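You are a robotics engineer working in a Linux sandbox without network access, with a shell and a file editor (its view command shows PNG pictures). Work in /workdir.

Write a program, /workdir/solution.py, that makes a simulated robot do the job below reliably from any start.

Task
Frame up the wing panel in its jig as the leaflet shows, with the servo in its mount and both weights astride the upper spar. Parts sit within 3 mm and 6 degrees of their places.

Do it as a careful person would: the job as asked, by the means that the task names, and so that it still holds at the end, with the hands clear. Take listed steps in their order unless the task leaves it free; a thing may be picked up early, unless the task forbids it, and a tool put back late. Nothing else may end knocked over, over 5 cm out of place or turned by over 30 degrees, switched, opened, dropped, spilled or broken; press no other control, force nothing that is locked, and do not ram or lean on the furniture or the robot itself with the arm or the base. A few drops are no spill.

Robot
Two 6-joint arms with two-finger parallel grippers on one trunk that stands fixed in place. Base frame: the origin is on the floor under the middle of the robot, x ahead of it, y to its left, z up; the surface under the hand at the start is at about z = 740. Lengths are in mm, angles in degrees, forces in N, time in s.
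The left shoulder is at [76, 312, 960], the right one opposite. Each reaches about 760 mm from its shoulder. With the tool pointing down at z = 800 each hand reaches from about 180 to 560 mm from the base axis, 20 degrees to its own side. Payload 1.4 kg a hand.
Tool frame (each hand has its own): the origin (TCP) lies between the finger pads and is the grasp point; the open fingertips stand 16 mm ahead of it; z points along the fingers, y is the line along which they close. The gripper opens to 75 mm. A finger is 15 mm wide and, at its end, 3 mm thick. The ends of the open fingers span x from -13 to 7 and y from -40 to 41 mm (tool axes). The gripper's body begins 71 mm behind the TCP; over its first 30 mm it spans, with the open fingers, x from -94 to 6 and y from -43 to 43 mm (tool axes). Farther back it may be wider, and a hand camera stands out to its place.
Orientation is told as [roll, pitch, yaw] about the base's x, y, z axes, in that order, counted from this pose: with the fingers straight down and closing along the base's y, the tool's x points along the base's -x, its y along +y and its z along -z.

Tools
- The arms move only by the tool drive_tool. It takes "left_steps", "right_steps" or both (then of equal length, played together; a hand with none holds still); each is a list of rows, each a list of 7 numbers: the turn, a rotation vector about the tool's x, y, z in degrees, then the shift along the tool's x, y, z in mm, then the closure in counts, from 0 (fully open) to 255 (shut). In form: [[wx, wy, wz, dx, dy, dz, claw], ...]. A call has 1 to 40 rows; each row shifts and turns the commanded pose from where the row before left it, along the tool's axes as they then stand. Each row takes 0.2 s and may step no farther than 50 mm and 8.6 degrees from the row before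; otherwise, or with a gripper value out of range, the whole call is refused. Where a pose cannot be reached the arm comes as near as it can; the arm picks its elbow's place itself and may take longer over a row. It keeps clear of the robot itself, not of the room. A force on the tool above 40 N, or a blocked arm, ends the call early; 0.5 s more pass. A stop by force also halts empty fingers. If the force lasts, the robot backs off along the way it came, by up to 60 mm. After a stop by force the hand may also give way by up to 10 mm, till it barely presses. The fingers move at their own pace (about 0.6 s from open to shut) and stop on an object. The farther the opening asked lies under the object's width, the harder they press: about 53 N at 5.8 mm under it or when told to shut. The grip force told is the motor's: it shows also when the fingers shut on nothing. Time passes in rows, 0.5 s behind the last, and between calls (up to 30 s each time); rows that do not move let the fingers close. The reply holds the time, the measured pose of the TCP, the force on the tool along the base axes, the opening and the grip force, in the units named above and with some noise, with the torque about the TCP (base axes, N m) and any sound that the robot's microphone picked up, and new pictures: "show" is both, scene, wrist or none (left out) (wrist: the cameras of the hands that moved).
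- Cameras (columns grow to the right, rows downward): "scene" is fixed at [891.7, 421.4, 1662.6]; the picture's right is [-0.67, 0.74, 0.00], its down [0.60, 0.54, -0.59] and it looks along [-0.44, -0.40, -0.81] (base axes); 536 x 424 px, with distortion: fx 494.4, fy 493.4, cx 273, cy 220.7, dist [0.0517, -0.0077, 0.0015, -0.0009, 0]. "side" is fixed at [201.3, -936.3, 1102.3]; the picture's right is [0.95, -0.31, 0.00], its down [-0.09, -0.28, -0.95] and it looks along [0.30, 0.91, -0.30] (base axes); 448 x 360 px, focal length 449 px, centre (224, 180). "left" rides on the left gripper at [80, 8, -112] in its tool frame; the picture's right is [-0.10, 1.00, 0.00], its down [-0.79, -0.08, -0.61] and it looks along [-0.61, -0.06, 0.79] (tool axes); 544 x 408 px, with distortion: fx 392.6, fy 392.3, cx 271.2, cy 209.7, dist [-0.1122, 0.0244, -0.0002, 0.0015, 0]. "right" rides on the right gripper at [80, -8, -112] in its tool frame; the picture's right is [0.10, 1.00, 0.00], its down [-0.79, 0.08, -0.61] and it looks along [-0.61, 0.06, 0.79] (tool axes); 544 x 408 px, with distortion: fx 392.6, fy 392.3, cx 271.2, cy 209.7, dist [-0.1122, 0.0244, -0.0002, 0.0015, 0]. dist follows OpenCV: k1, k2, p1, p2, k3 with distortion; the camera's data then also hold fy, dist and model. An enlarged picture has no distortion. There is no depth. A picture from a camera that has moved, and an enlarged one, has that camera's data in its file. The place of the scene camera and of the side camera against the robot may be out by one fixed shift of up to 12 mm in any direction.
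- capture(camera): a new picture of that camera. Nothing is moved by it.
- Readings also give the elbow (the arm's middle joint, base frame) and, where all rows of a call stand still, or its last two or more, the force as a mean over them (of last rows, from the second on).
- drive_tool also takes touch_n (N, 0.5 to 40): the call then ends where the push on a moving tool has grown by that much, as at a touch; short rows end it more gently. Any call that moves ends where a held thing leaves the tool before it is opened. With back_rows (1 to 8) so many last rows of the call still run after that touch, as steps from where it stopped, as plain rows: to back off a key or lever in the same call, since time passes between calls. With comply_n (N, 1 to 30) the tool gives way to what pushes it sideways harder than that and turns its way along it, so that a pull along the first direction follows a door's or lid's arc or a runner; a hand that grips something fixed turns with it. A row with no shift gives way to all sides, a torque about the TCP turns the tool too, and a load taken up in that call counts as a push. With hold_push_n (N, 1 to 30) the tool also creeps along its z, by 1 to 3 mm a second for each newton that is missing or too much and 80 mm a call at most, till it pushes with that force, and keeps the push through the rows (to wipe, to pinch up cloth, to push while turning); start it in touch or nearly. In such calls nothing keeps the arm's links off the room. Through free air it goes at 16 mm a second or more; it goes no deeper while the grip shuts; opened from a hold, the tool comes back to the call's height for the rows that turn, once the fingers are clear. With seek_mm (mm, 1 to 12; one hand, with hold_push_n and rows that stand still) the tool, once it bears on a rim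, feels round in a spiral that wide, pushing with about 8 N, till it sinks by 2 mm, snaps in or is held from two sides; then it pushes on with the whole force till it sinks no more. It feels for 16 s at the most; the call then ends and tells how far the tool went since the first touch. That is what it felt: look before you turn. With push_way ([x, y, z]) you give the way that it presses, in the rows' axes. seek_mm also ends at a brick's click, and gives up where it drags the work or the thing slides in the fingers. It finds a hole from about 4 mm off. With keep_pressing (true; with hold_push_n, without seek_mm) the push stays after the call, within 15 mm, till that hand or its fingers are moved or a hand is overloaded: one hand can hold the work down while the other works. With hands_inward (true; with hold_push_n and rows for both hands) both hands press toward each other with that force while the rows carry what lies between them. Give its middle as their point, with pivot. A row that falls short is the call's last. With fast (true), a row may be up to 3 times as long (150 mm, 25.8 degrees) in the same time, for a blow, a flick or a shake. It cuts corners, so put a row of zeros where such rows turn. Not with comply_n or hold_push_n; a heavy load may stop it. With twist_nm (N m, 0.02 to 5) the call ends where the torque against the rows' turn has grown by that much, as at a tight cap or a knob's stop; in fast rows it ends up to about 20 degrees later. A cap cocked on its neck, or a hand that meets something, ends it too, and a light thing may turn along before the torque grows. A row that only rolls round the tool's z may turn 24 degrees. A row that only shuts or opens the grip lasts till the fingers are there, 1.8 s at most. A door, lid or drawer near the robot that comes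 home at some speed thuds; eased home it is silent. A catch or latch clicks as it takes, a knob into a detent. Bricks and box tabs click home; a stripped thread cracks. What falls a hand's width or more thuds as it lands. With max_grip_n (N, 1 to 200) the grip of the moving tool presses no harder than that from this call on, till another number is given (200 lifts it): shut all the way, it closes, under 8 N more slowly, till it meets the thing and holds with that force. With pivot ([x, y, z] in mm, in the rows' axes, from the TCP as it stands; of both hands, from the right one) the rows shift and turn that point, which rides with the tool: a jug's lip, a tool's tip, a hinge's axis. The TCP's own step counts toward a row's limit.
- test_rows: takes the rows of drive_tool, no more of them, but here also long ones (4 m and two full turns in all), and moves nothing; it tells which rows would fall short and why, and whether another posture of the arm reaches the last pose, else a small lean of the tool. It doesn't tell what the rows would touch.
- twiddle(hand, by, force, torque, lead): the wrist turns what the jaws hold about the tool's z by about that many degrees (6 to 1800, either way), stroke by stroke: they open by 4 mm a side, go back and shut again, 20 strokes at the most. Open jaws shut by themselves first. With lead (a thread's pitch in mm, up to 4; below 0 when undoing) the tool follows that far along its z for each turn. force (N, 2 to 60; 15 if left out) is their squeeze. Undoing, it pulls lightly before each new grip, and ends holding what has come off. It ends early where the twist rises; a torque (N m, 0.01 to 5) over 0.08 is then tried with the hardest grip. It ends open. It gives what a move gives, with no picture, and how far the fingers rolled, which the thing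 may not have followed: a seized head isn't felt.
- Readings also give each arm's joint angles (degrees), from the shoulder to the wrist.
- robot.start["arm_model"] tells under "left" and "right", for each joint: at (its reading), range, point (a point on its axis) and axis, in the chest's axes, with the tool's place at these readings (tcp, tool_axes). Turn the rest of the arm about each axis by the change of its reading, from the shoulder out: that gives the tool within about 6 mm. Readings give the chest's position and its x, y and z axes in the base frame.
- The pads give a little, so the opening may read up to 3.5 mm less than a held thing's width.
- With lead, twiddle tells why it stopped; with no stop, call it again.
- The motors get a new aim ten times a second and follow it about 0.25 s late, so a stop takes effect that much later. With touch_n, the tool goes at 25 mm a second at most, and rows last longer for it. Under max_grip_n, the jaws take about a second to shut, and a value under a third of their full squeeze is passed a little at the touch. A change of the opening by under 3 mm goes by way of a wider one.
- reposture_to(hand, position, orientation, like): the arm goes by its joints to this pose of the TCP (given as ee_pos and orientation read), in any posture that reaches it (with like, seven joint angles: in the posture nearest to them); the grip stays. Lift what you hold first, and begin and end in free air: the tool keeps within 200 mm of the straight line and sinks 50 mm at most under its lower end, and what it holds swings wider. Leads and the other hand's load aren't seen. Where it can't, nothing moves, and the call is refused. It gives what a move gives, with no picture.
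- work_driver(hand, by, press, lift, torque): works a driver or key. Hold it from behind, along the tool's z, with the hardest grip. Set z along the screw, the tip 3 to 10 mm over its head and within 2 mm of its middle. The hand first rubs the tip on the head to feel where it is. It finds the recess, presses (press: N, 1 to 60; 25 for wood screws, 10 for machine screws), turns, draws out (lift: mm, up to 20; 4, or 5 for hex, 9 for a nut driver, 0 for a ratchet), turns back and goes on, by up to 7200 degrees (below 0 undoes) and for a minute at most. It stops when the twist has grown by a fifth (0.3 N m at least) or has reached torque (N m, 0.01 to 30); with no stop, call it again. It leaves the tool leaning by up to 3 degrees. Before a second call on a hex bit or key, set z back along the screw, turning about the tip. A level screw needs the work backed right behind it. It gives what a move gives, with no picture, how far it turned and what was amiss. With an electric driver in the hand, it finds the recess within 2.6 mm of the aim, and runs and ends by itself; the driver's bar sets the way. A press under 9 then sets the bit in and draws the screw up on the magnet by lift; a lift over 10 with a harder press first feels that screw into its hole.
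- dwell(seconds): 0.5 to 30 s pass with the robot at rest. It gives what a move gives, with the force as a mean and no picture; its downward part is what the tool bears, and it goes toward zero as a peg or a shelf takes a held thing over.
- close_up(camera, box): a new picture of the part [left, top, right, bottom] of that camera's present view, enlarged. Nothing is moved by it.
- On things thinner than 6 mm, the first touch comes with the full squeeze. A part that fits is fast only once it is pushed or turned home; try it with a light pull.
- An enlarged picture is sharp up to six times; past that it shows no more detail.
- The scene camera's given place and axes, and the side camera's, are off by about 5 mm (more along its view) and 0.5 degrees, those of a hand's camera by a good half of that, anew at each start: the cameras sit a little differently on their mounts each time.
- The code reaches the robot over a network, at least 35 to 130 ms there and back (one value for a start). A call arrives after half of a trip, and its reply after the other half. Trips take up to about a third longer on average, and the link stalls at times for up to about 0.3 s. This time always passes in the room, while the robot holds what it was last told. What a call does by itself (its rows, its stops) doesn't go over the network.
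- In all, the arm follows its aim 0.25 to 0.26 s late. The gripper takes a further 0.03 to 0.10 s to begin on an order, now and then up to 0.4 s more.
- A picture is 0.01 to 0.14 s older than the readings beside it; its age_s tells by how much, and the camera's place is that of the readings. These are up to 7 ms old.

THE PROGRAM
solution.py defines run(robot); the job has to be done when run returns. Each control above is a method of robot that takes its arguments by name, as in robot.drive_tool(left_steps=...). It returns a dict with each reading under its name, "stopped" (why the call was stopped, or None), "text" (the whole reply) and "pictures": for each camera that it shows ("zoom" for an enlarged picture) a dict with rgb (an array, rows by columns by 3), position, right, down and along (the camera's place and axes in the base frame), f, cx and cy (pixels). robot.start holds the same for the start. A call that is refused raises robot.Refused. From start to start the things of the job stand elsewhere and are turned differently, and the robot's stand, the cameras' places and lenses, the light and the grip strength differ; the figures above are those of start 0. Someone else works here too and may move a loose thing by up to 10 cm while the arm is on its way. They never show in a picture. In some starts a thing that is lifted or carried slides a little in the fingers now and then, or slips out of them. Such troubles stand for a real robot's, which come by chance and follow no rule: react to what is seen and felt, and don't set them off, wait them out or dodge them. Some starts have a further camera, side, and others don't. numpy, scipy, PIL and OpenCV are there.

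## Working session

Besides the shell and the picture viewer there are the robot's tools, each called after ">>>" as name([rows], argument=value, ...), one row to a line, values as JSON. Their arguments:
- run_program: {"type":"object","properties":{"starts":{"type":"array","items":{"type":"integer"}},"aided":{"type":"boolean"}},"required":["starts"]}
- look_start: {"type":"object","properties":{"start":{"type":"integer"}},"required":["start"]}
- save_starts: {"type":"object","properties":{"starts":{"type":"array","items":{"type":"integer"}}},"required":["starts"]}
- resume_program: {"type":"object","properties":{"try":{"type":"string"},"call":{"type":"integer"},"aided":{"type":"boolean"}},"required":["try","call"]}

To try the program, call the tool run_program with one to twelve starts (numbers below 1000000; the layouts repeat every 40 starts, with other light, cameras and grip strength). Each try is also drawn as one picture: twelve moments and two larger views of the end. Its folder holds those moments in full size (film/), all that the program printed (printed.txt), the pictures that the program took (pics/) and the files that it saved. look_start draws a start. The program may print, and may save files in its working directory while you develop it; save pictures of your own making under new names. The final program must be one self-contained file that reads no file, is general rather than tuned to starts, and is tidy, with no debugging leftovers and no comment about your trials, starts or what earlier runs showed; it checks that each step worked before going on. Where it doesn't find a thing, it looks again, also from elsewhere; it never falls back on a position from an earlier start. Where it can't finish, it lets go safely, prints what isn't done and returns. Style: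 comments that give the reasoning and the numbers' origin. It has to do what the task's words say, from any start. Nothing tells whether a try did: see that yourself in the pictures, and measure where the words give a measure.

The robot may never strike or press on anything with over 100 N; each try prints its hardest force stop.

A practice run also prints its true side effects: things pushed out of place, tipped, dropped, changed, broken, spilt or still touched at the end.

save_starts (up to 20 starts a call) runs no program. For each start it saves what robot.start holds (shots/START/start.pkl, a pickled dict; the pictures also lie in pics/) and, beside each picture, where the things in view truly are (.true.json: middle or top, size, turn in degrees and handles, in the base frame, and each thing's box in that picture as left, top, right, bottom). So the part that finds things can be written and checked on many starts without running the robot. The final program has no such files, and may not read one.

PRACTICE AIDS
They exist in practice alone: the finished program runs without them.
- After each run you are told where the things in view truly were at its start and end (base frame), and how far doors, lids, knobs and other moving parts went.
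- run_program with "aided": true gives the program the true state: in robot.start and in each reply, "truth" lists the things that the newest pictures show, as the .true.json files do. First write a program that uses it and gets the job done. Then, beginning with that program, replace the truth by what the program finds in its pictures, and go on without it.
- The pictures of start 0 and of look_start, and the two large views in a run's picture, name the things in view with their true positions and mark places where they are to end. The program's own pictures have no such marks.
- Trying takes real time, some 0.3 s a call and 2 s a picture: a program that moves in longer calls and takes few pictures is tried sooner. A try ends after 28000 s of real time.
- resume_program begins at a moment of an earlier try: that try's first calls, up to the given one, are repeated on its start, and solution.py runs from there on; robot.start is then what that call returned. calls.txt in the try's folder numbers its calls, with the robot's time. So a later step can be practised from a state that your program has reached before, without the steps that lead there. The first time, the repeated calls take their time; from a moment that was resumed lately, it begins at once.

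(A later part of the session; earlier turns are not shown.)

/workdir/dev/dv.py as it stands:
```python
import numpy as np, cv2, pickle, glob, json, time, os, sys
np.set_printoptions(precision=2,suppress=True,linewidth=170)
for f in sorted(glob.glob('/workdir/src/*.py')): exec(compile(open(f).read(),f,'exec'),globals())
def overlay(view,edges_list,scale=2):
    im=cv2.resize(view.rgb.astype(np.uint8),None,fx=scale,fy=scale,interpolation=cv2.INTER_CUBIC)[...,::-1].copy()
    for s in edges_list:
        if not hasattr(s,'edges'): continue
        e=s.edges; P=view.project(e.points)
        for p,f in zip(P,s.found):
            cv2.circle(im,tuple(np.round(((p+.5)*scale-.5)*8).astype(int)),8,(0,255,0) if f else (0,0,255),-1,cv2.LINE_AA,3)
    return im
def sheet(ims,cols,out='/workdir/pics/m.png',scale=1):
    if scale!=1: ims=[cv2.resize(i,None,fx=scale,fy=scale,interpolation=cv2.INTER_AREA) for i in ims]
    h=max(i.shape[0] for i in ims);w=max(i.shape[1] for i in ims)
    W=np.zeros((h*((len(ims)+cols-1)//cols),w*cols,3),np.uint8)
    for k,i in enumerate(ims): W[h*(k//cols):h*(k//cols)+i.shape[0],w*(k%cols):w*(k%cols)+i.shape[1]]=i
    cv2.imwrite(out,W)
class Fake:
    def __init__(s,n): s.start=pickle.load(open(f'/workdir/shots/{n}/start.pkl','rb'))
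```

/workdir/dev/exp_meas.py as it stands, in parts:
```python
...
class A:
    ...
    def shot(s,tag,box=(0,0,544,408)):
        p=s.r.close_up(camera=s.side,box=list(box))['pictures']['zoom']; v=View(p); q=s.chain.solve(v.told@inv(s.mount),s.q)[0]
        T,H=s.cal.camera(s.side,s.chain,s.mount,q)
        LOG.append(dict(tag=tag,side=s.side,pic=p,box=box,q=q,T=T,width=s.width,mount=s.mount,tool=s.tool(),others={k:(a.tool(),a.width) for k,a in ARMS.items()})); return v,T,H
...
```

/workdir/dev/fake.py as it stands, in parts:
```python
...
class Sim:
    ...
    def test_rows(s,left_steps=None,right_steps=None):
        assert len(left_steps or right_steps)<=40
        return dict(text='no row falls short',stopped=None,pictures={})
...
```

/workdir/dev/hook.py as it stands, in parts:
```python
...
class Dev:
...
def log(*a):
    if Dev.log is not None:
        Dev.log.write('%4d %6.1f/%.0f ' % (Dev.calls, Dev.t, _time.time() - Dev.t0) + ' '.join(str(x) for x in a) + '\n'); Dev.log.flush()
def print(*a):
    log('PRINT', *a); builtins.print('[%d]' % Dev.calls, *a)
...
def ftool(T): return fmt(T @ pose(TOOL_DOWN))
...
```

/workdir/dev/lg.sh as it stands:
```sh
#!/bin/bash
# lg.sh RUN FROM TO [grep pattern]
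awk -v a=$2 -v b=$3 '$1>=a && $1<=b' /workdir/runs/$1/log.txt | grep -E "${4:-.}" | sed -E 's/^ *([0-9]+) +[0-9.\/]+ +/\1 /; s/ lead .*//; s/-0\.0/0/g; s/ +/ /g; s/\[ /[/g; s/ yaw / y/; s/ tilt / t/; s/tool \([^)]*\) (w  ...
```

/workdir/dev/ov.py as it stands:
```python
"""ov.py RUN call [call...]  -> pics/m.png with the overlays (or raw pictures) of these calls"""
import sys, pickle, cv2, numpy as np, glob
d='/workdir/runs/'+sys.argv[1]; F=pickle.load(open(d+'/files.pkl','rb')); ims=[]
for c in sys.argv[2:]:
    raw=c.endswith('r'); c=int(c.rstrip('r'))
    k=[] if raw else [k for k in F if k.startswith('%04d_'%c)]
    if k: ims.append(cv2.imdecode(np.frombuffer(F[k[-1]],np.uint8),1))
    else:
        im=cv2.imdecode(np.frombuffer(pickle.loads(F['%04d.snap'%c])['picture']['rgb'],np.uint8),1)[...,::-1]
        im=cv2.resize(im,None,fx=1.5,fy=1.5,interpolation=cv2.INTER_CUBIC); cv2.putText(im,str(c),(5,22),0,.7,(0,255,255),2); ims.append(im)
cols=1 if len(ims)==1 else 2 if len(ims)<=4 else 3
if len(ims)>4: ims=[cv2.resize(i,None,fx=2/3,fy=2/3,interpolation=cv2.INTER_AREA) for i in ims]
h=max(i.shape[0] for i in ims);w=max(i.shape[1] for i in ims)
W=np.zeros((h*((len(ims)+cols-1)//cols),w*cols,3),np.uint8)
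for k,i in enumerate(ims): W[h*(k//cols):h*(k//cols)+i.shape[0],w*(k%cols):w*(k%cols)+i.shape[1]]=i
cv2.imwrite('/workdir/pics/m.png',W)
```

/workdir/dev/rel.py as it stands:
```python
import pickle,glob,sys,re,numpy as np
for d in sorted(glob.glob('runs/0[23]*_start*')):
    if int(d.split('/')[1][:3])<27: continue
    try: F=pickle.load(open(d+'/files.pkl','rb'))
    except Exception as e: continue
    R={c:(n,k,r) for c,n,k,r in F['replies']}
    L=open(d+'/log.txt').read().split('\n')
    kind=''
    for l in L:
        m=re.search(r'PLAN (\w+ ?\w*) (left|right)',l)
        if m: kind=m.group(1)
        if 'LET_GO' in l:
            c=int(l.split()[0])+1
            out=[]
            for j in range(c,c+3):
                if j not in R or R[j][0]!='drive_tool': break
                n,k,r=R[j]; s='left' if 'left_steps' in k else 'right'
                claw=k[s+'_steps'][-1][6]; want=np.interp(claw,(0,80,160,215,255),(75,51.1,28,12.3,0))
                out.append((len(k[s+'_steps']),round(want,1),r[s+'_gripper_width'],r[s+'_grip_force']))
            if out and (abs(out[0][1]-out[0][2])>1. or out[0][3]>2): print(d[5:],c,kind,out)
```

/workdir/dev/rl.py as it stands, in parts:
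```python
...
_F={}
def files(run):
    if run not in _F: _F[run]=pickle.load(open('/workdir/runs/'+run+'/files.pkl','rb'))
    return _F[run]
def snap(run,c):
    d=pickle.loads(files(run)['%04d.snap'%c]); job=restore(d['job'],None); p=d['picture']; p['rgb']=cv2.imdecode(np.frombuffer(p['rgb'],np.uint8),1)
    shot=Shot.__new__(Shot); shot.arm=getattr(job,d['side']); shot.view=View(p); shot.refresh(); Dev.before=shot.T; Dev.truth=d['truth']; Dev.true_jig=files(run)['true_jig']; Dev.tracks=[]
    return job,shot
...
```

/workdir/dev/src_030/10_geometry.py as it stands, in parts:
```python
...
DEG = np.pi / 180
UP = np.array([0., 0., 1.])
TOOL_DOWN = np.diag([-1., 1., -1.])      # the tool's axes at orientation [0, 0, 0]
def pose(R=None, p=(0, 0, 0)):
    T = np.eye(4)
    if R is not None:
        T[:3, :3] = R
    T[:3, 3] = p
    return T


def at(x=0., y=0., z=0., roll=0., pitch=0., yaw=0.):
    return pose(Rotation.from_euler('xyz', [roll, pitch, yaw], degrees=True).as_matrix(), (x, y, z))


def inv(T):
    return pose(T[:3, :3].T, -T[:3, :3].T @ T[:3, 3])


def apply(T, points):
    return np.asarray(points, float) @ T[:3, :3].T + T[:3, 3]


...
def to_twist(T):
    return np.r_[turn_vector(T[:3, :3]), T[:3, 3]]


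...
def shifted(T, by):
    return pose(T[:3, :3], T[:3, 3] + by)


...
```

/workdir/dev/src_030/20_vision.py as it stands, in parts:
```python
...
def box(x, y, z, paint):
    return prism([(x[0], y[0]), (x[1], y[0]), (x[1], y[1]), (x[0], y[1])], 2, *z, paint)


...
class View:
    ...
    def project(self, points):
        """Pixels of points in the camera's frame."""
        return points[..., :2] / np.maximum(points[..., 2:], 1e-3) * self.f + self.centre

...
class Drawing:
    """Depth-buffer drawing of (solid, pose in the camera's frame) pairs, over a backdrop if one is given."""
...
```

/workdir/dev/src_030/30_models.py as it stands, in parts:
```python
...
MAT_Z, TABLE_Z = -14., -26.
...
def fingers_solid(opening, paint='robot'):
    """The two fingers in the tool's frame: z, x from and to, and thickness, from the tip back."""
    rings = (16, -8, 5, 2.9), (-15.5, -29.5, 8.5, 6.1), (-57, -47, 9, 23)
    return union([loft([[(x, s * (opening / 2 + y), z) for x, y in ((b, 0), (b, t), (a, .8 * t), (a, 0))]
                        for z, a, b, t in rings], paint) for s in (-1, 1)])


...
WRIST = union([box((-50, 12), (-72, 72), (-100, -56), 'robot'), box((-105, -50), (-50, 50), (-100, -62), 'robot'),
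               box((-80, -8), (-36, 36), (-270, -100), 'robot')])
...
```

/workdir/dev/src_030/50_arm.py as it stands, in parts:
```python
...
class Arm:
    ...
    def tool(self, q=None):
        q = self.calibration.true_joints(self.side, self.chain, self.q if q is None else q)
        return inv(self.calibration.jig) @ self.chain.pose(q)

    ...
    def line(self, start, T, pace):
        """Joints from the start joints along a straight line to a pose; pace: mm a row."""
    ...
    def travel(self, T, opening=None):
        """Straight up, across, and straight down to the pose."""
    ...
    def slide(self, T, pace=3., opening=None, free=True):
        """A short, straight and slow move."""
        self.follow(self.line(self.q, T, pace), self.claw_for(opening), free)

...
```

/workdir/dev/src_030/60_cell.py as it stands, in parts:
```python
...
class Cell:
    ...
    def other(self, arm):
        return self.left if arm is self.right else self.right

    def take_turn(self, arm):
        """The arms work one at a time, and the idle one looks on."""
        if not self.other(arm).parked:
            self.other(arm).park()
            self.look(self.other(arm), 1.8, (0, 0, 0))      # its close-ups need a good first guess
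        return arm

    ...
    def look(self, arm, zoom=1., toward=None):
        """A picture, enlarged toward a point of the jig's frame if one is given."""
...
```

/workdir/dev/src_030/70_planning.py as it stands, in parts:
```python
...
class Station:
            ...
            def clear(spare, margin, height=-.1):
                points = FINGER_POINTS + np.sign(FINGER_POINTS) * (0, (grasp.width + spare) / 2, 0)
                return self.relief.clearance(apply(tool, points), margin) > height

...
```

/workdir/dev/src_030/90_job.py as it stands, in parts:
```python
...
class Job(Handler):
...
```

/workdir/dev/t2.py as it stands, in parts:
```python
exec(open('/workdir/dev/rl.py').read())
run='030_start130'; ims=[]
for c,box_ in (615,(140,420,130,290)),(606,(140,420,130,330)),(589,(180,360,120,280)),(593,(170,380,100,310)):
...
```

```bash
cd /workdir; dev/lg.sh 030_start139 458 478 | cut -c1-170 | grep -v look; echo; dev/lg.sh 030_start139 583 588 | grep -v look;  echo; dev/lg.sh 030_start120 410 417 | grep -v look
```

```text
459 play l 1 tool (18.6 -18.9 47.7|0 -30.1 0.1) w 73.1 F [2.9 -2.5 -0.4] 
460 play l 10 tool (19.1 -19.8 19.8|0.1 -30.0 0.1) w 73.1 F [-1.9 2.9 1. ] 
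462 play l 1 tool (19.9 -19.7 22.6|-0.2 -30.2 -0.1) w 73.1 F [-3.7 2.1 -1.1] 
463 play l 29 tool (66.8 -23.5 24.3|-0.9 -30.9 0.2) w 73.1 F [-6.6 6. 1.3] 
464 play l 5 tool (54.4 -19.4 25.3|-0.3 -30.5 0) w 73.1 F [7.8 -6.4 -1. ] 
465 play l 8 tool (56.6 -20.2 63.2|-0.8 -31.3 0.3) w 73.1 F [-7.1 6.4 -1.1] 
465 PRINT the left arm was held up
465 RECOVER
466 play l 3 tool (57.3 -21.1 78.3|-1.1 -31.5 0.3) w 73.1 F [-4.8 3.5 -0.4] 
466 PUSH_OUT
467 play l 13 tool (19.7 -19.2 49.0|-0.1 -30.0 0.2) w 73.1 F [2.2 -1.8 1.3] 
469 play l 1 tool (20.2 -18.2 47.8|-0.3 -30.1 0.4) w 73.1 F [2.6 -2.3 -0.6] 
470 play l 10 tool (18.9 -19.9 21.5|-0.1 -30.1 0.2) w 73.1 F [2.4 -2.2 0.3] 
472 play l 1 tool (19.4 -18.9 20.0|0.1 -30.2 0.1) w 73.1 F [-2.9 2.6 0.1] 
473 play l 30 tool (62.5 -19.4 19.6|0.1 -30.2 -0.1) w 73.1 F [-7.2 4.2 -1.4] 
474 play l 4 tool (55.8 -20.4 29.8|-0.5 -30.5 0.1) w 73.1 F [5.8 -4.4 0. ] 
475 play l 8 tool (58.5 -22.9 70.1|-1.3 -31.4 0.5) w 73.1 F [-2.8 1.6 0. ] 
475 PRINT the left arm was held up
475 RECOVER
476 play l 2 tool (55.6 -21.7 67.3|-0.7 -30.7 0.1) w 73.1 F [-6.7 4.5 -0.8] 
476 PRINT the left arm was held up
476 PUSH_OUT
477 play l 20 tool (19.8 19.4 50.0|0 -29.8 0.1) w 73.1 F [0.1 -1.1 0.7] 

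583 play l 6 tool (-162.0 169.8 6.2|-0.2 -25.0 -46.0) w 48.3 F [-1.3 -0.2 0.3] 
584 locate l mount T 0.82 80 [63|53] (-154.6 165.1 -14.0|0.1 0.2 43.9) TRUE [-154. 165. -9.] y134.0 t0 off [0.6 -0.1 -0.5]
585 play l 3 tool (-162.4 172.0 5.4|-0.3 -24.8 -45.9) w 31.4 F [-0.2 -0.4 0.3] 
585 PUT
587 play l 42 w 31.4 F [2.7 -0.9 0.5] held (3.3 -20.2 33.2|-0.2 0.4 -0.2)
587 PRINT the left arm was held up
587 RECOVER
588 play l 6 w 31.4 F [-2.7 1.7 -0.7] held (4.1 -20.8 62.1|-0.5 -0.1 -0.1)
588 PUT

410 test every row is in reach
412 play l 53 tool (-201.7 -174.7 41.9|15.7 -23.2 -154.1) w 48.6 F [0.1 -1.4 1. ] 
413 locate l mount T 1.00 42 [42|39] (-204.6 -181.5 -11.5|-24.5 15.8 121.0) TRUE [-204. -179. -10.] y39.0 t30 off [3.3 2.5 -3.3]
414 test every row is in reach
415 play l 15 tool (-204.8 -173.7 24.3|16.6 -19.5 -154.9) w 48.6 F [-0.6 2.1 -0.2] 
415 PRINT the left arm was held up
415 RECOVER
416 play l 12 tool (-204.7 -174.1 80.1|16.7 -19.5 -154.9) w 48.6 F [-0.1 0. -2. ] 
416 PLAN mount left tip [0. -9.3 6.3] from (-197.0 -169.3 11.6|16.8 -19.7 -154.9) to (-150.0 66.7 2.5|0.0 -45.0 -90.0) cost 14.0 final False open 48 48
416 PICK
417 test every row is in reach
```

```bash
cd /workdir; sed -i "s/if int(d.split('\/')\[1\]\[:3\])<27: continue/pass/; s/runs\/0\[23\]\*_start\*/runs\/0*_start*/; s/if out and (abs(out\[0\]\[1\]-out\[0\]\[2\])>1. or out\[0\]\[3\]>2)/if out and (out[0][2]-out[0][1]>1.8 or out[0][3]>1)/" dev/rel.py; sed -i 's/R={c:(n,k,r) for c,n,k,r in F\[.replies.\]}/R={c:(n,k,r) for c,n,k,r in F.get("replies",[])}/' dev/rel.py; python3 dev/rel.py 2>&1 | sed 's/np.float64//g' | head -20
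cat > dev/t3.py <<'E'
exec(open('/workdir/dev/rl.py').read())
import re
ims=[]
for run in ['030_start132','030_start130','030_start127','030_start139']:
  F=files(run); n=0
  for k in sorted(k for k in F if k.endswith('.snap'))[40:]:
    c=int(k[:4]); job,shot=snap(run,c); o=job.other(shot.arm)
    if o.parked or not shot.arm.parked: continue
    T=inv(shot.T)@o.tool(); px=shot.view.project(apply(T,[(-94,0,-71),(-94,45,-71),(-94,-45,-71)]))
    if not((px>10).all() and (px<(534,398)).all()): continue
    im=cv2.resize(shot.view.rgb.astype(np.uint8)[...,::-1],None,fx=1.5,fy=1.5).copy()
    for b,col in (box((-94,-50),(-43,43),(-101,-71),'robot'),(0,255,0)),(box((-105,-50),(-50,50),(-100,-62),'robot'),(0,0,255)):
        P=shot.view.project(apply(T,b.corners))*1.5
        for e in b.edges: cv2.line(im,tuple(P[e[0]].astype(int)),tuple(P[e[1]].astype(int)),col,1)
    cv2.putText(im,run[-3:]+' %d'%c,(5,22),0,.7,(0,255,255),2); ims.append(im); n+=1
    if n==1: break
  _F.clear()
sheet(ims,2)
E
python3 dev/t3.py
```

```text
022_start0 211 balsa rib [(3, (12.0), 14.9, 21.5), (8, (12.0), 10.7, 0.0), (10, (12.0), 10.7, 0.0)]
022_start10 95 orange rib [(3, (12.0), 14.7, 22.4), (8, (12.0), 10.7, 0.1), (7, (12.0), 11.5, 0.0)]
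022_start2 244 balsa rib [(3, (12.0), 14.5, 23.2), (8, (12.0), 14.5, 0.1), (9, (12.0), 11.5, 0.0)]
022_start3 287 balsa rib [(3, (12.0), 14.9, 21.7), (8, (12.0), 11.3, 0.1), (6, (12.0), 11.3, 0.1)]
022_start8 158 orange rib [(3, (12.0), 14.8, 23.0), (8, (12.0), 14.2, 0.3), (10, (12.0), 11.3, 0.1)]
030_start120 193 balsa rib [(3, (8.9), 11.1, 0.0), (3, (17.2), 16.6, 0.0), (8, (17.2), 16.6, 0.1)]
030_start132 415 mount [(3, (37.0), 39.2, 0.1), (3, (45.3), 43.3, 0.1), (8, (45.3), 43.1, 0.2)]
```

View /workdir/pics/m.png

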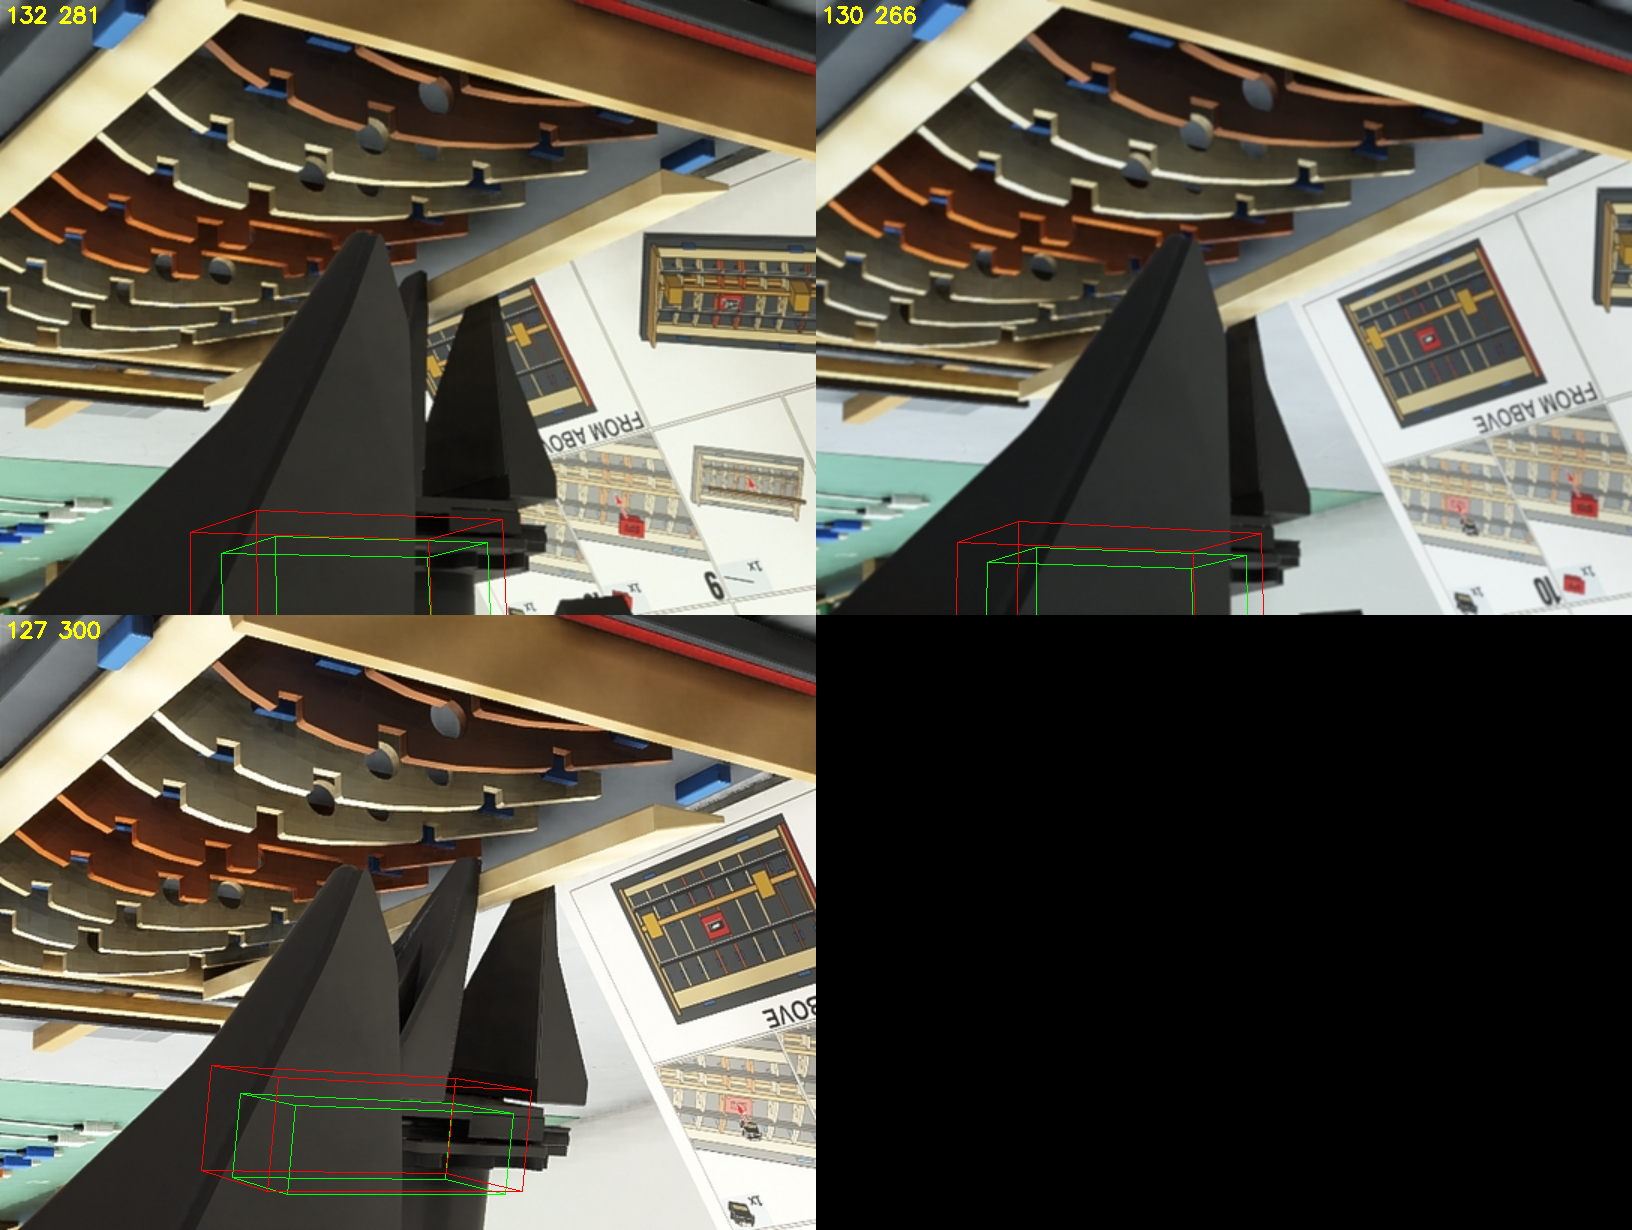

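```bash
cd /workdir; cat > dev/t3.py <<'E'
exec(open('/workdir/dev/rl.py').read())
import re
ims=[]
for run in ['030_start132','030_start139','030_start127','030_start138','030_start120']:
  F=files(run); n=0; last=-99
  for k in sorted(k for k in F if k.endswith('.snap')):
    c=int(k[:4])
    if c<last+30: continue
    job,shot=snap(run,c); o=job.other(shot.arm)
    T=inv(shot.T)@o.tool(); pts=apply(T,[(-94,0,-71),(-94,45,-71),(-94,-45,-71),(-105,0,-62)]); px=shot.view.project(pts)
    if not((px>10).all() and (px<(534,398)).all()) or pts[:,2].max()>520 or o.parked: continue
    tool=inv(shot.T)@shot.arm.tool(); d=Drawing(shot.view,[(fingers_solid(shot.arm.opening),tool),(WRIST,tool)],UP)
    if (d.face[tuple(px.astype(int).T[::-1])]>0).sum()>0: continue
    im=cv2.resize((255*(shot.view.rgb/255)**.6).astype(np.uint8)[...,::-1],None,fx=1.5,fy=1.5).copy()
    for b,col in (box((-94,-50),(-43,43),(-101,-71),'robot'),(0,255,0)),(box((-105,-50),(-50,50),(-100,-62),'robot'),(0,0,255)):
        P=shot.view.project(apply(T,b.corners))*1.5
        for e in b.edges: cv2.line(im,tuple(P[e[0]].astype(int)),tuple(P[e[1]].astype(int)),col,1)
    cv2.putText(im,run[-3:]+' %d'%c,(5,22),0,.7,(0,255,255),2); ims.append(im); n+=1; last=c
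    if n==2: break
  _F.clear()
  if len(ims)>=4: break
sheet(ims[:4],2)
E
python3 dev/t3.py
```

```text
Traceback (most recent call last):
  File "/workdir/dev/t3.py", line 22, in <module>
    sheet(ims[:4],2)
    ~~~~~^^^^^^^^^^^
  File "<string>", line 14, in sheet
ValueError: max() iterable argument is empty
```

View /workdir/pics/m.png

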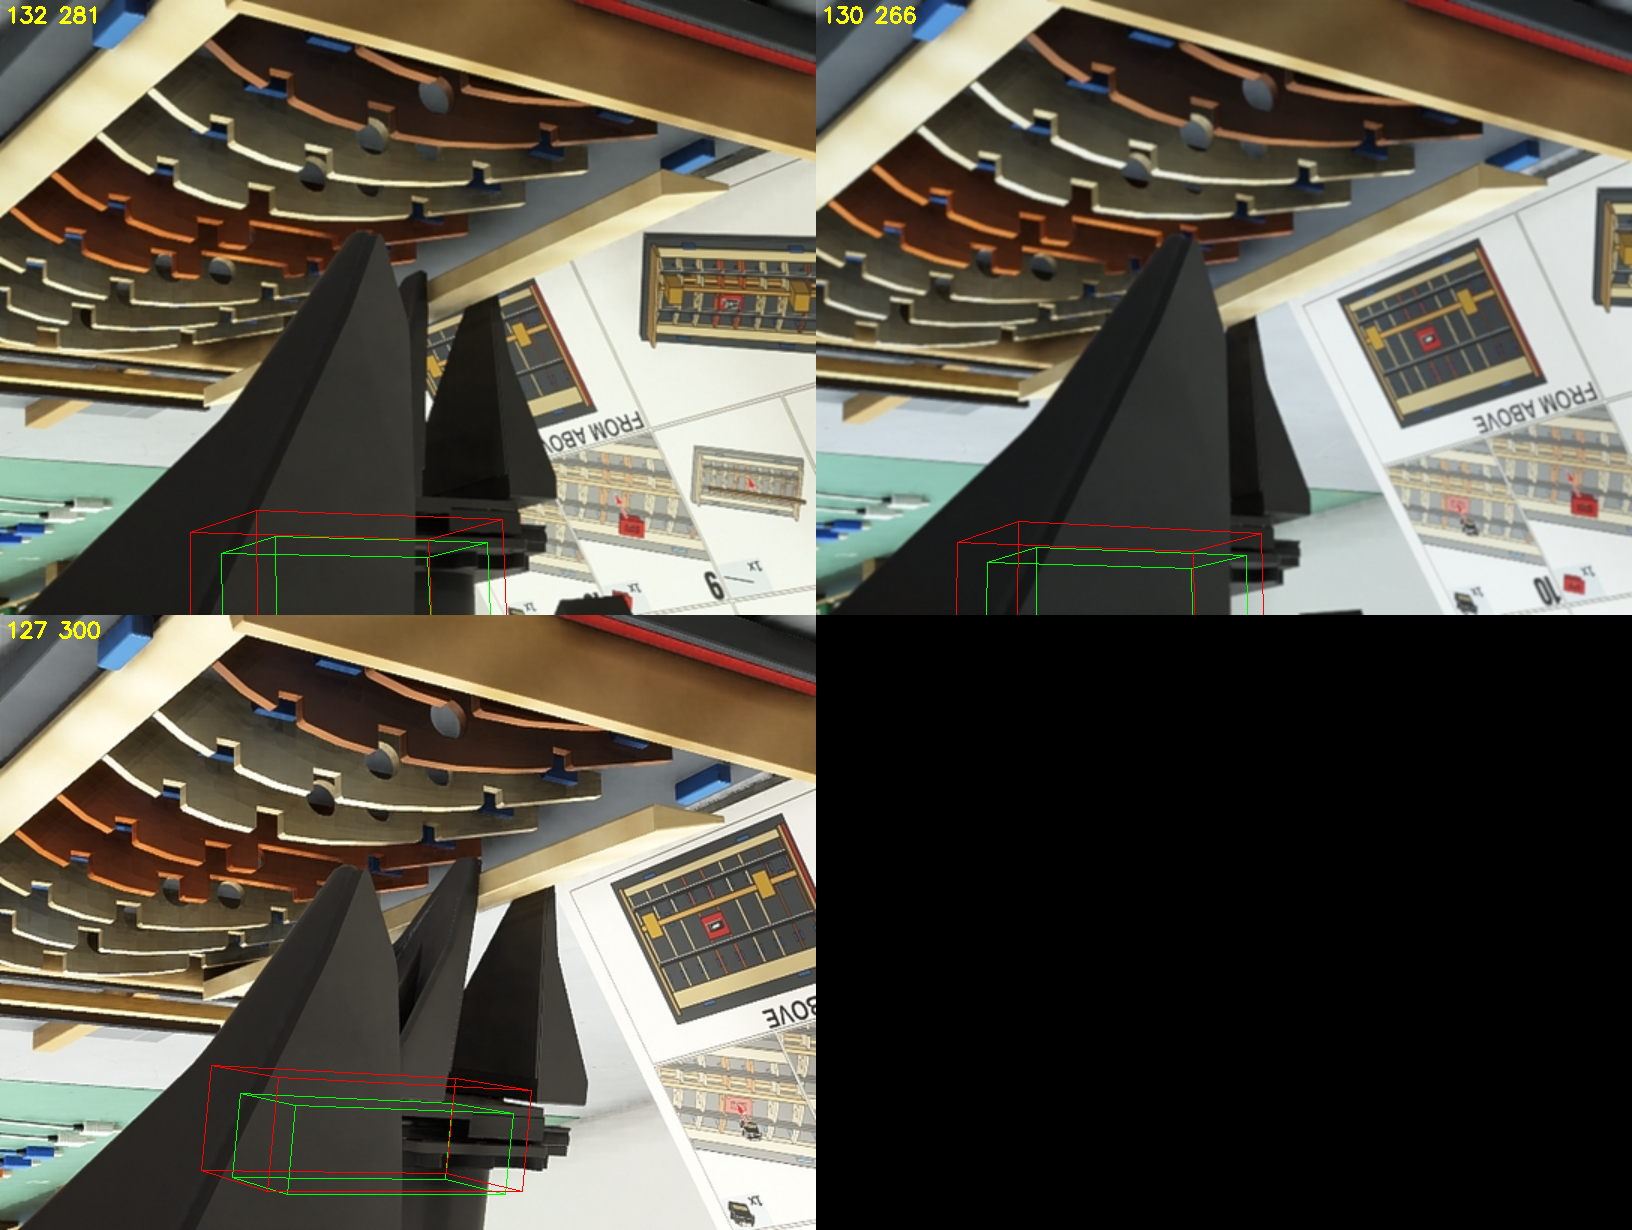

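```bash
cd /workdir; cat dev/x2.py dev/build.py dev/sm.sh; ls runs | tail -30; grep -h "STOPPED" runs/027*/log.txt runs/028*/log.txt runs/029*/log.txt | cut -c1-200
```

```text
_install = Job.install
def x_install(self, kind, place):
    Job2 = type(self); Job2.install = _install
    arm = [a for a in self.arms if a.load is not None][0]; thing = arm.load
    arm.move.place, arm.move.origin, arm.move.opening, arm.move.parting = place, Place(at(RACK_X, 257, MAT_Z), 11), 20, 20
    self.watch_load(arm)
    self.level_spar(arm, place)
    self.watch_load(arm)
    global STOP_AT; STOP_AT = 3
    return self.install(kind, place)
Job.install = x_install
"""build.py [final] | [stop=K] [resume=runs/NNN_startS:K]"""
import sys, glob, pickle, base64, zlib
o=dict(a.split('=') if '=' in a else (a,1) for a in sys.argv[1:])
src=''.join(open(f).read() for f in sorted(glob.glob('/workdir/src/*.py')))
if 'final' not in o:
    res=''
    if 'resume' in o:
        d,k=o['resume'].split(':'); F=pickle.load(open(d+'/files.pkl','rb')); blob=pickle.loads(F['%04d.snap'%int(k[1:])])['job'] if k[0]=='c' else F['step%02d.state'%int(k)]
        res=base64.b64encode(zlib.compress(pickle.dumps((blob,F['true_jig'])))).decode(); print('resume at call',pickle.loads(blob)['calls'])
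    src+='\nSTOP_AT=%d\nRESUME=%r\n'%(int(o.get('stop',99)),res)+open('/workdir/dev/hook.py').read()
    if 'extra' in o: src+=open(o['extra']).read()
open('/workdir/solution.py','w').write(src); compile(src,'s','exec')
#!/bin/bash
# sm.sh RUNNO : one line per start
for d in /workdir/runs/$1*; do echo -n "== ${d##*/}: "; awk '$0 ~ /STEP|is_home -> False|PRINT|TEXT|put -> False|FIND/' $d/log.txt | sed -E 's/^ *([0-9]+) +[0-9.\/]+ +/\1 /; s/ pics.*//; s/is_home -> False/NH/; s/STEP ([0-9]+).*/S\1/; s/PRINT //; s/stopped short: stopped in row [0-9]+ \([a-z ]*\)//; s/; the commanded.*//; s/\(the readings.*//; s/Not done.*/NOT DONE/' | cut -c1-90 | tr '\n' ';' | sed -E 's/[0-9]+ S([0-9]+);/&/g'; echo; done
026_start50
026_start51
027_start80
027_start81
027_start82
027_start90
027_start91
027_start92
027_start93
027_start94
027_start95
027_start96
027_start97
027_start98
028_start90
029_start90
030_start120
030_start123
030_start124
030_start125
030_start126
030_start127
030_start130
030_start132
030_start133
030_start136
030_start138
030_start139
fake0
fake1
 200  418.9/561 STOPPED stopped in row 3 (left hand): the force on the tool passed its limit at 40 N (the readings are from after the stop); the commanded pose is now the measured one
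```

```bash
cd /workdir; cat > dev/x3.py <<'E'

import re
def x_stock(self):
    arm = self.right; out = []
    self.take_turn(arm)
    for pitch, yaw in (38, 90), (58, 90):
        T = at(-150, -120, 0, 0, pitch, yaw) @ pose(TOOL_DOWN)
        low = apply(T, (-94, 0, -71))[2]
        T = shifted(T, UP * (MAT_Z - low))
        arm.travel(shifted(T, 24 * UP), 30); self.look(arm)
        self.look(self.left, 2.5, (-150, -40, 0))
        for h in np.arange(22, -7, -2.):
            arm.slide(shifted(T, h * UP), 3, free=False); t = arm.tool()
            log('TOUCH', pitch, h, 'corner %.1f tip %.1f' % (apply(t, (-94, 0, -71))[2] - MAT_Z, apply(t, (-8, 0, 16))[2] - MAT_Z), Dev.last['right_ft_force'], ftool(t))
        self.look(self.left, 2.5, (-150, -40, 0))
        arm.slide(shifted(T, 40 * UP))
    for arm, y in (self.right, -60), (self.left, 34):
        self.take_turn(arm).travel(inv(self.calibration.jig) @ at(330, y, 900) @ pose(TOOL_DOWN), 48)
        for z in 762, 790:
            for yaw in 0, 30, -30, 60, -60, 90, -90:
                for pitch in -15, 0, 15, 25, 35, 45:
                    A, B = (at(x, y, z, 0, pitch, yaw) @ pose(TOOL_DOWN) for x in (320, 120))
                    rows = [np.r_[to_twist(inv(P) @ Q)[:3] / DEG, (inv(P) @ Q)[:3, 3]].round(1).tolist() + [int(arm.claw)] for P, Q in ((arm.aim, A), (A, B))]
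                    try: text = arm.robot.test_rows(**{arm.side + '_steps': rows})['text']
                    except Exception as e: text = str(e)
                    out.append((arm.side, y, z, yaw, pitch, text))
    Dev.files['probe'] = out
    raise Halt
Job.take_stock = x_stock
E
python3 dev/build.py extra=dev/x3.py; grep -n "def to_twist" -A8 src/10_geometry.py
```

```text
42:def to_twist(T):
43-    return np.r_[turn_vector(T[:3, :3]), T[:3, 3]]
44-
45-
46-def cross_matrix(v):
47-    return np.array([[0, -v[2], v[1]], [v[2], 0, -v[0]], [-v[1], v[0], 0]])
48-
49-
50-def adjoint(T):
```

>>> run_program(starts=[138], aided=true)

```text
start 138: the program ran to its end; ended at 117 s after 60 calls; force stops 0; side effects: none; picture: runs/031_start138/film.png
truly, at the start (base frame, mm): brown root rib middle [452.0, 197.0, 766.0], turned -90.0 degrees; brown root rib middle [452.0, 337.0, 766.0], turned -90.0 degrees; balsa rib middle [452.0, 365.0, 766.0], turned -90.0 degrees; balsa rib middle [452.0, 141.0, 766.0], turned -90.0 degrees; orange servo rib middle [452.0, 281.0, 766.0], turned -90.0 degrees; orange servo rib middle [452.0, 169.0, 766.0], turned -90.0 degrees; balsa rib middle [452.0, 253.0, 766.0], turned -90.0 degrees; balsa rib middle [452.0, 309.0, 766.0], turned -90.0 degrees; balsa rib middle [452.0, 225.0, 766.0], turned -90.0 degrees; spruce spar middle [382.0, -282.0, 768.0], turned 0.0 degrees; spruce spar middle [382.0, -356.0, 768.0], turned 0.0 degrees; carbon spar middle [382.0, -319.0, 767.0], turned 0.0 degrees; carbon spar middle [382.0, -393.0, 767.0], turned 0.0 degrees; leading edge strip middle [382.0, -430.0, 770.0], turned 0.0 degrees; trailing edge strip middle [382.0, -474.0, 768.0], turned 0.0 degrees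; servo mount middle [253.0, -71.0, 757.0], turned 145.0 degrees
truly, at the end (base frame, mm): brown root rib middle [452.0, 197.0, 766.0], turned -90.0 degrees; brown root rib middle [452.0, 337.0, 766.0], turned -90.0 degrees; balsa rib middle [452.0, 365.0, 766.0], turned -90.0 degrees; balsa rib middle [452.0, 141.0, 766.0], turned -90.0 degrees; orange servo rib middle [452.0, 281.0, 766.0], turned -90.0 degrees; orange servo rib middle [452.0, 169.0, 766.0], turned -90.0 degrees; balsa rib middle [452.0, 253.0, 766.0], turned -90.0 degrees; balsa rib middle [452.0, 309.0, 766.0], turned -90.0 degrees; balsa rib middle [452.0, 225.0, 766.0], turned -90.0 degrees; spruce spar middle [382.0, -282.0, 768.0], turned 0.0 degrees; spruce spar middle [382.0, -356.0, 768.0], turned 0.0 degrees; carbon spar middle [382.0, -319.0, 767.0], turned 0.0 degrees; carbon spar middle [382.0, -393.0, 767.0], turned 0.0 degrees; leading edge strip middle [382.0, -430.0, 770.0], turned 0.0 degrees; trailing edge strip middle [382.0, -474.0, 768.0], turned 0.0 degrees; servo mount middle [250.0, -71.0, 757.0], turned 146.0 degrees
[60] the right arm cannot reach [-150. -120.  116.]
[60] the right arm cannot reach [-150. -120.  116.]
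[60] the right arm cannot reach [-150. -120.  116.]
[60] the right arm cannot reach [-150. -120.  116.]
[60] the right arm cannot reach [-150. -120.  116.]
[60] the right arm cannot reach [-150. -120.  116.]
[60] the right arm cannot reach [-150. -120.  116.]
[60] the right arm cannot reach [-150. -120.  116.]
[60] the right arm cannot reach [-150. -120.  116.]
[60] the right arm cannot reach [-150. -120.  116.]
[60] the right arm cannot reach [-150. -120.  116.]
[60] Not done: lower spar, brown rib in slot 1, brown rib in slot 2, orange rib in slot 6, orange rib in slot 5, balsa rib in slot 9, balsa rib in slot 8, balsa rib in slot 7, balsa rib in slot 4, balsa rib in slot 3, leading edge, trailing edge, front carbon spar, rear carbon spar, upper spar, servo mount, servo, weight by the root, weight by the tip
calls 60 pics 15 t 117 real 230
```

```bash
cd /workdir; grep -E "TOUCH|PRINT" runs/031_start138/log.txt | cut -c1-170 | head -40; python3 dev/ov.py 031_start138 $(python3 - <<'E'
import pickle
F=pickle.load(open('/workdir/runs/031_start138/files.pkl','rb')); k=sorted(int(k[:4]) for k in F if k.endswith('.snap')); print(' '.join('%dr'%c for c in k[-4:]))
E
)
```

```text
  22   52.8/70 TOUCH 38 22.0 corner 26.0 tip 12.7 [1.7, -0.8, 4.2] (-150.2 -122.6 16.1|0.8 39.1 90.7)
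  23   54.0/73 TOUCH 38 20.0 corner 25.9 tip 13.0 [2.6, 2.3, 4.5] (-150.1 -122.6 16.4|0.4 39.3 90.4)
  24   55.4/75 TOUCH 38 18.0 corner 25.8 tip 12.5 [1.2, -0.1, 7.7] (-150.0 -123.0 16.0|0.7 39.1 90.7)
  25   56.9/80 TOUCH 38 16.0 corner 25.5 tip 12.7 [0.9, -1.6, 8.7] (-150.4 -122.4 16.2|0.8 39.3 90.8)
  26   58.5/84 TOUCH 38 14.0 corner 25.0 tip 12.1 [-0.3, -3.0, 10.7] (-150.4 -122.0 15.6|0.9 39.3 90.9)
  27   60.3/88 TOUCH 38 12.0 corner 24.8 tip 12.3 [-0.2, 0.2, 11.3] (-149.6 -123.3 15.7|1.1 39.5 90.9)
  28   62.2/93 TOUCH 38 10.0 corner 24.9 tip 12.6 [0.7, 0.3, 11.8] (-150.0 -121.6 16.0|1.3 39.6 91.4)
  29   64.2/100 TOUCH 38 8.0 corner 24.7 tip 12.6 [0.7, 1.0, 13.2] (-150.6 -122.3 16.0|1.3 39.6 91.1)
  30   66.4/105 TOUCH 38 6.0 corner 24.5 tip 12.4 [-0.4, 0.1, 14.4] (-150.1 -122.6 15.8|1.6 39.6 91.4)
  31   68.6/111 TOUCH 38 4.0 corner 24.1 tip 12.2 [2.4, 2.7, 13.4] (-150.0 -121.2 15.6|1.6 39.7 91.8)
  32   71.0/119 TOUCH 38 2.0 corner 23.7 tip 11.9 [0.1, -0.2, 16.5] (-149.7 -122.3 15.3|2.1 39.8 91.8)
  33   73.5/126 TOUCH 38 0.0 corner 23.4 tip 11.6 [0.8, -0.1, 17.4] (-149.7 -121.8 15.0|2.1 39.8 92.1)
  34   76.1/133 TOUCH 38 -2.0 corner 23.1 tip 11.9 [1.8, 1.6, 18.2] (-150.3 -120.8 15.3|2.5 40.0 92.5)
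  35   78.9/139 TOUCH 38 -4.0 corner 22.6 tip 11.7 [0.5, -0.9, 19.8] (-150.1 -121.5 15.1|2.7 40.2 92.6)
  36   81.9/145 TOUCH 38 -6.0 corner 22.6 tip 12.0 [2.6, 3.9, 19.5] (-150.7 -121.4 15.3|2.8 40.3 92.8)
  43   90.7/160 TOUCH 58 22.0 corner 22.2 tip 49.9 [0.5, 0.3, 0.1] (-150.2 -120.7 51.1|0.9 58.4 90.6)
  44   91.6/162 TOUCH 58 20.0 corner 21.6 tip 49.9 [1.0, 0.8, 3.7] (-150.5 -121.3 51.0|0.9 58.7 90.7)
  45   92.6/165 TOUCH 58 18.0 corner 21.7 tip 50.2 [0.1, -0.8, 2.6] (-150.0 -120.7 51.3|0.9 58.8 91.1)
  46   93.8/168 TOUCH 58 16.0 corner 21.0 tip 49.4 [-1.0, -2.1, 4.6] (-150.3 -120.6 50.6|1.4 58.8 91.4)
  47   95.0/171 TOUCH 58 14.0 corner 20.2 tip 49.6 [-0.3, -2.7, 6.2] (-150.4 -121.0 50.7|2.2 59.2 92.1)
  48   96.3/176 TOUCH 58 12.0 corner 19.9 tip 50.1 [0.2, -0.3, 5.1] (-150.4 -122.2 51.1|2.5 59.6 92.2)
  49   97.9/180 TOUCH 58 10.0 corner 16.7 tip 47.6 [-1.6, -1.3, 4.3] (-152.3 -123.8 48.5|2.9 60.0 92.5)
  50   99.5/184 TOUCH 58 8.0 corner 16.4 tip 47.9 [-1.2, -1.7, 5.7] (-151.9 -122.8 48.8|3.4 60.2 93.0)
  51  101.3/188 TOUCH 58 6.0 corner 16.2 tip 48.1 [-0.7, -1.9, 6.3] (-151.9 -122.6 48.9|3.6 60.4 93.3)
  52  103.0/192 TOUCH 58 4.0 corner 16.1 tip 48.0 [-1.7, -2.1, 7.1] (-151.5 -123.0 48.8|3.8 60.4 93.3)
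  53  105.0/197 TOUCH 58 2.0 corner 15.9 tip 48.4 [0.7, 0.6, 6.4] (-151.5 -122.3 49.2|4.2 60.7 93.7)
  54  107.2/204 TOUCH 58 0.0 corner 15.9 tip 48.4 [0.6, 2.0, 8.9] (-151.9 -122.2 49.2|3.9 60.7 93.5)
  55  109.4/211 TOUCH 58 -2.0 corner 15.4 tip 48.2 [-1.7, -1.3, 11.0] (-151.5 -122.9 49.0|4.3 60.9 93.7)
  56  111.8/217 TOUCH 58 -4.0 corner 15.9 tip 48.9 [1.0, 1.8, 8.0] (-151.4 -122.4 49.7|4.2 61.0 93.9)
  57  114.4/224 TOUCH 58 -6.0 corner 15.3 tip 49.6 [-1.2, -1.3, 11.8] (-151.6 -122.0 50.2|4.9 61.5 94.5)
  60  116.6/230 PRINT the right arm cannot reach [-150. -120.  116.]
  60  116.6/230 PRINT the right arm cannot reach [-150. -120.  116.]
  60  116.6/230 PRINT the right arm cannot reach [-150. -120.  116.]
  60  116.6/230 PRINT the right arm cannot reach [-150. -120.  116.]
  60  116.6/230 PRINT the right arm cannot reach [-150. -120.  116.]
  60  116.6/230 PRINT the right arm cannot reach [-150. -120.  116.]
  60  116.6/230 PRINT the right arm cannot reach [-150. -120.  116.]
  60  116.6/230 PRINT the right arm cannot reach [-150. -120.  116.]
  60  116.6/230 PRINT the right arm cannot reach [-150. -120.  116.]
  60  116.6/230 PRINT the right arm cannot reach [-150. -120.  116.]
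```

View /workdir/pics/m.png

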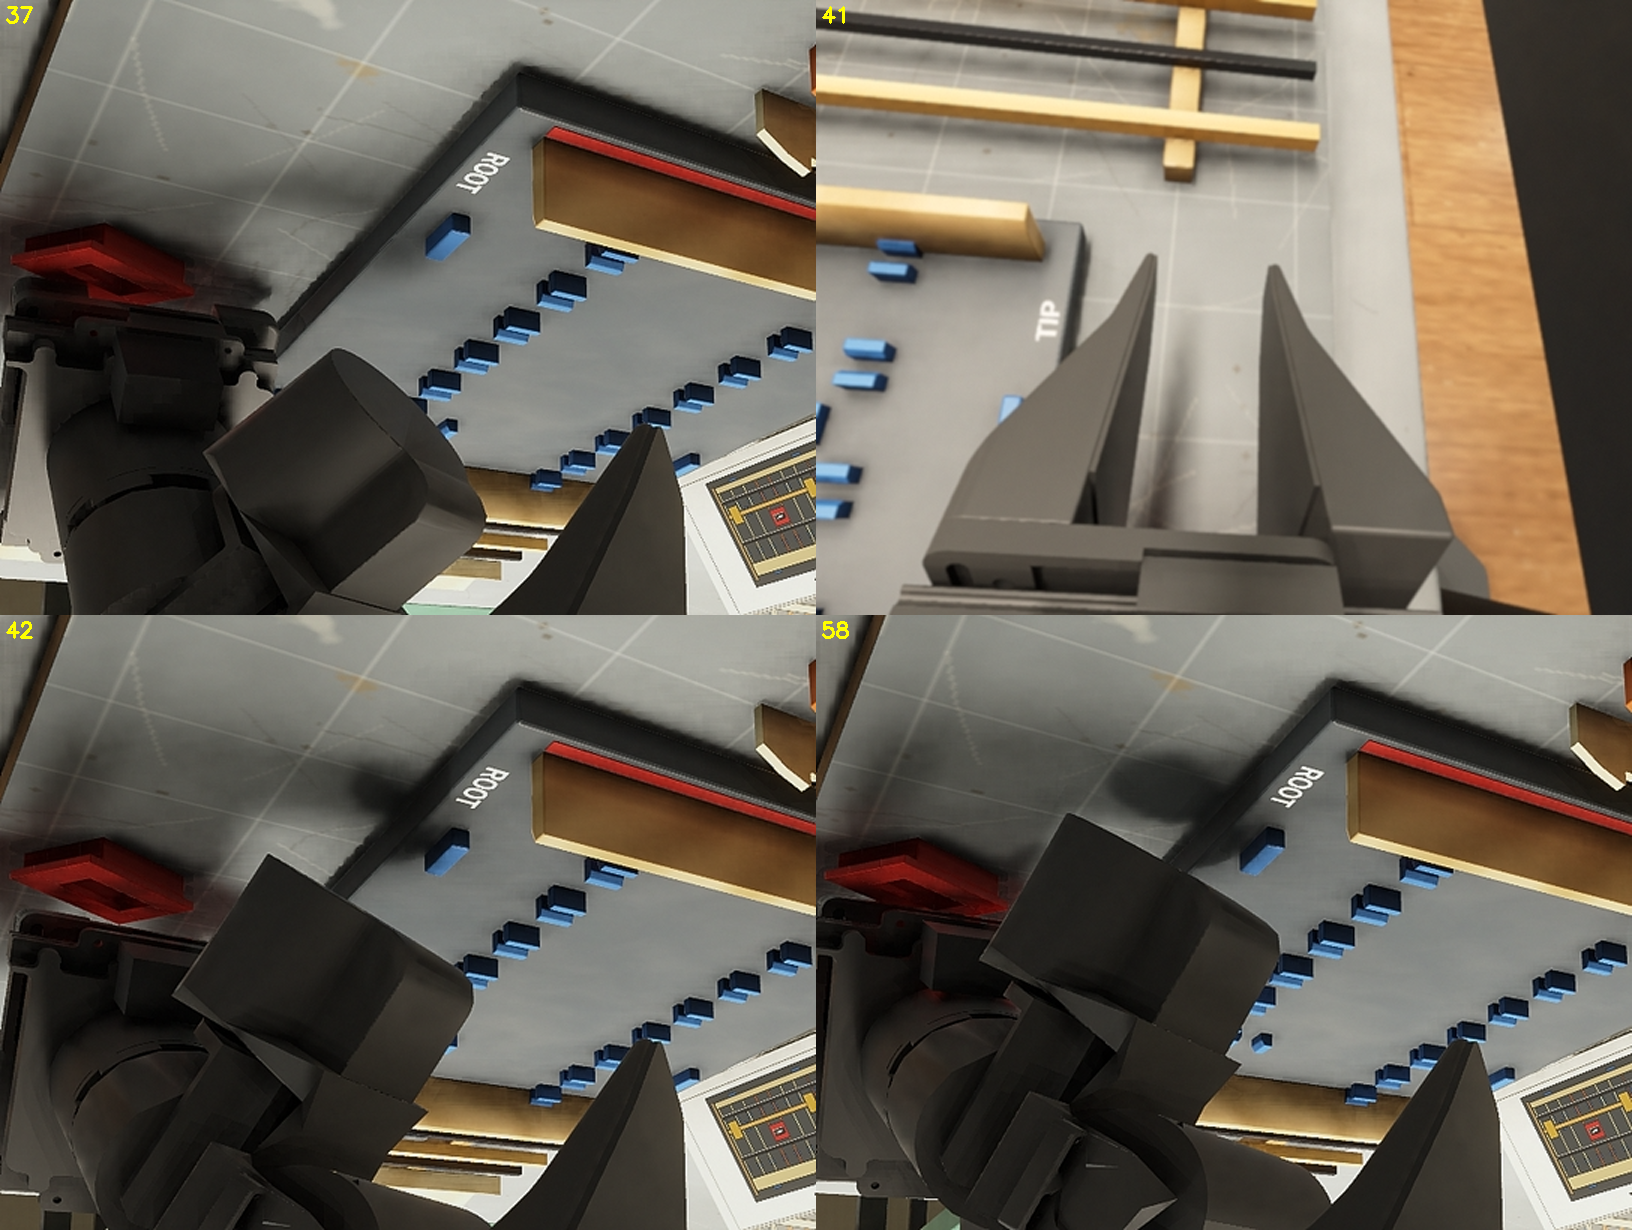

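```bash
cd /workdir; python3 - <<'E'
s=open('dev/x3.py').read()
a=s.index('    for pitch, yaw in (38'); b=s.index('    for arm, y in (self.right')
s=s[:a]+s[b:]
s=s.replace("for pitch in -15, 0, 15, 25, 35, 45:","for pitch in -25, 0, 15, 25, 35, 45:")
open('dev/x3.py','w').write(s)
E
python3 dev/build.py extra=dev/x3.py
```

```text
(no output)
```

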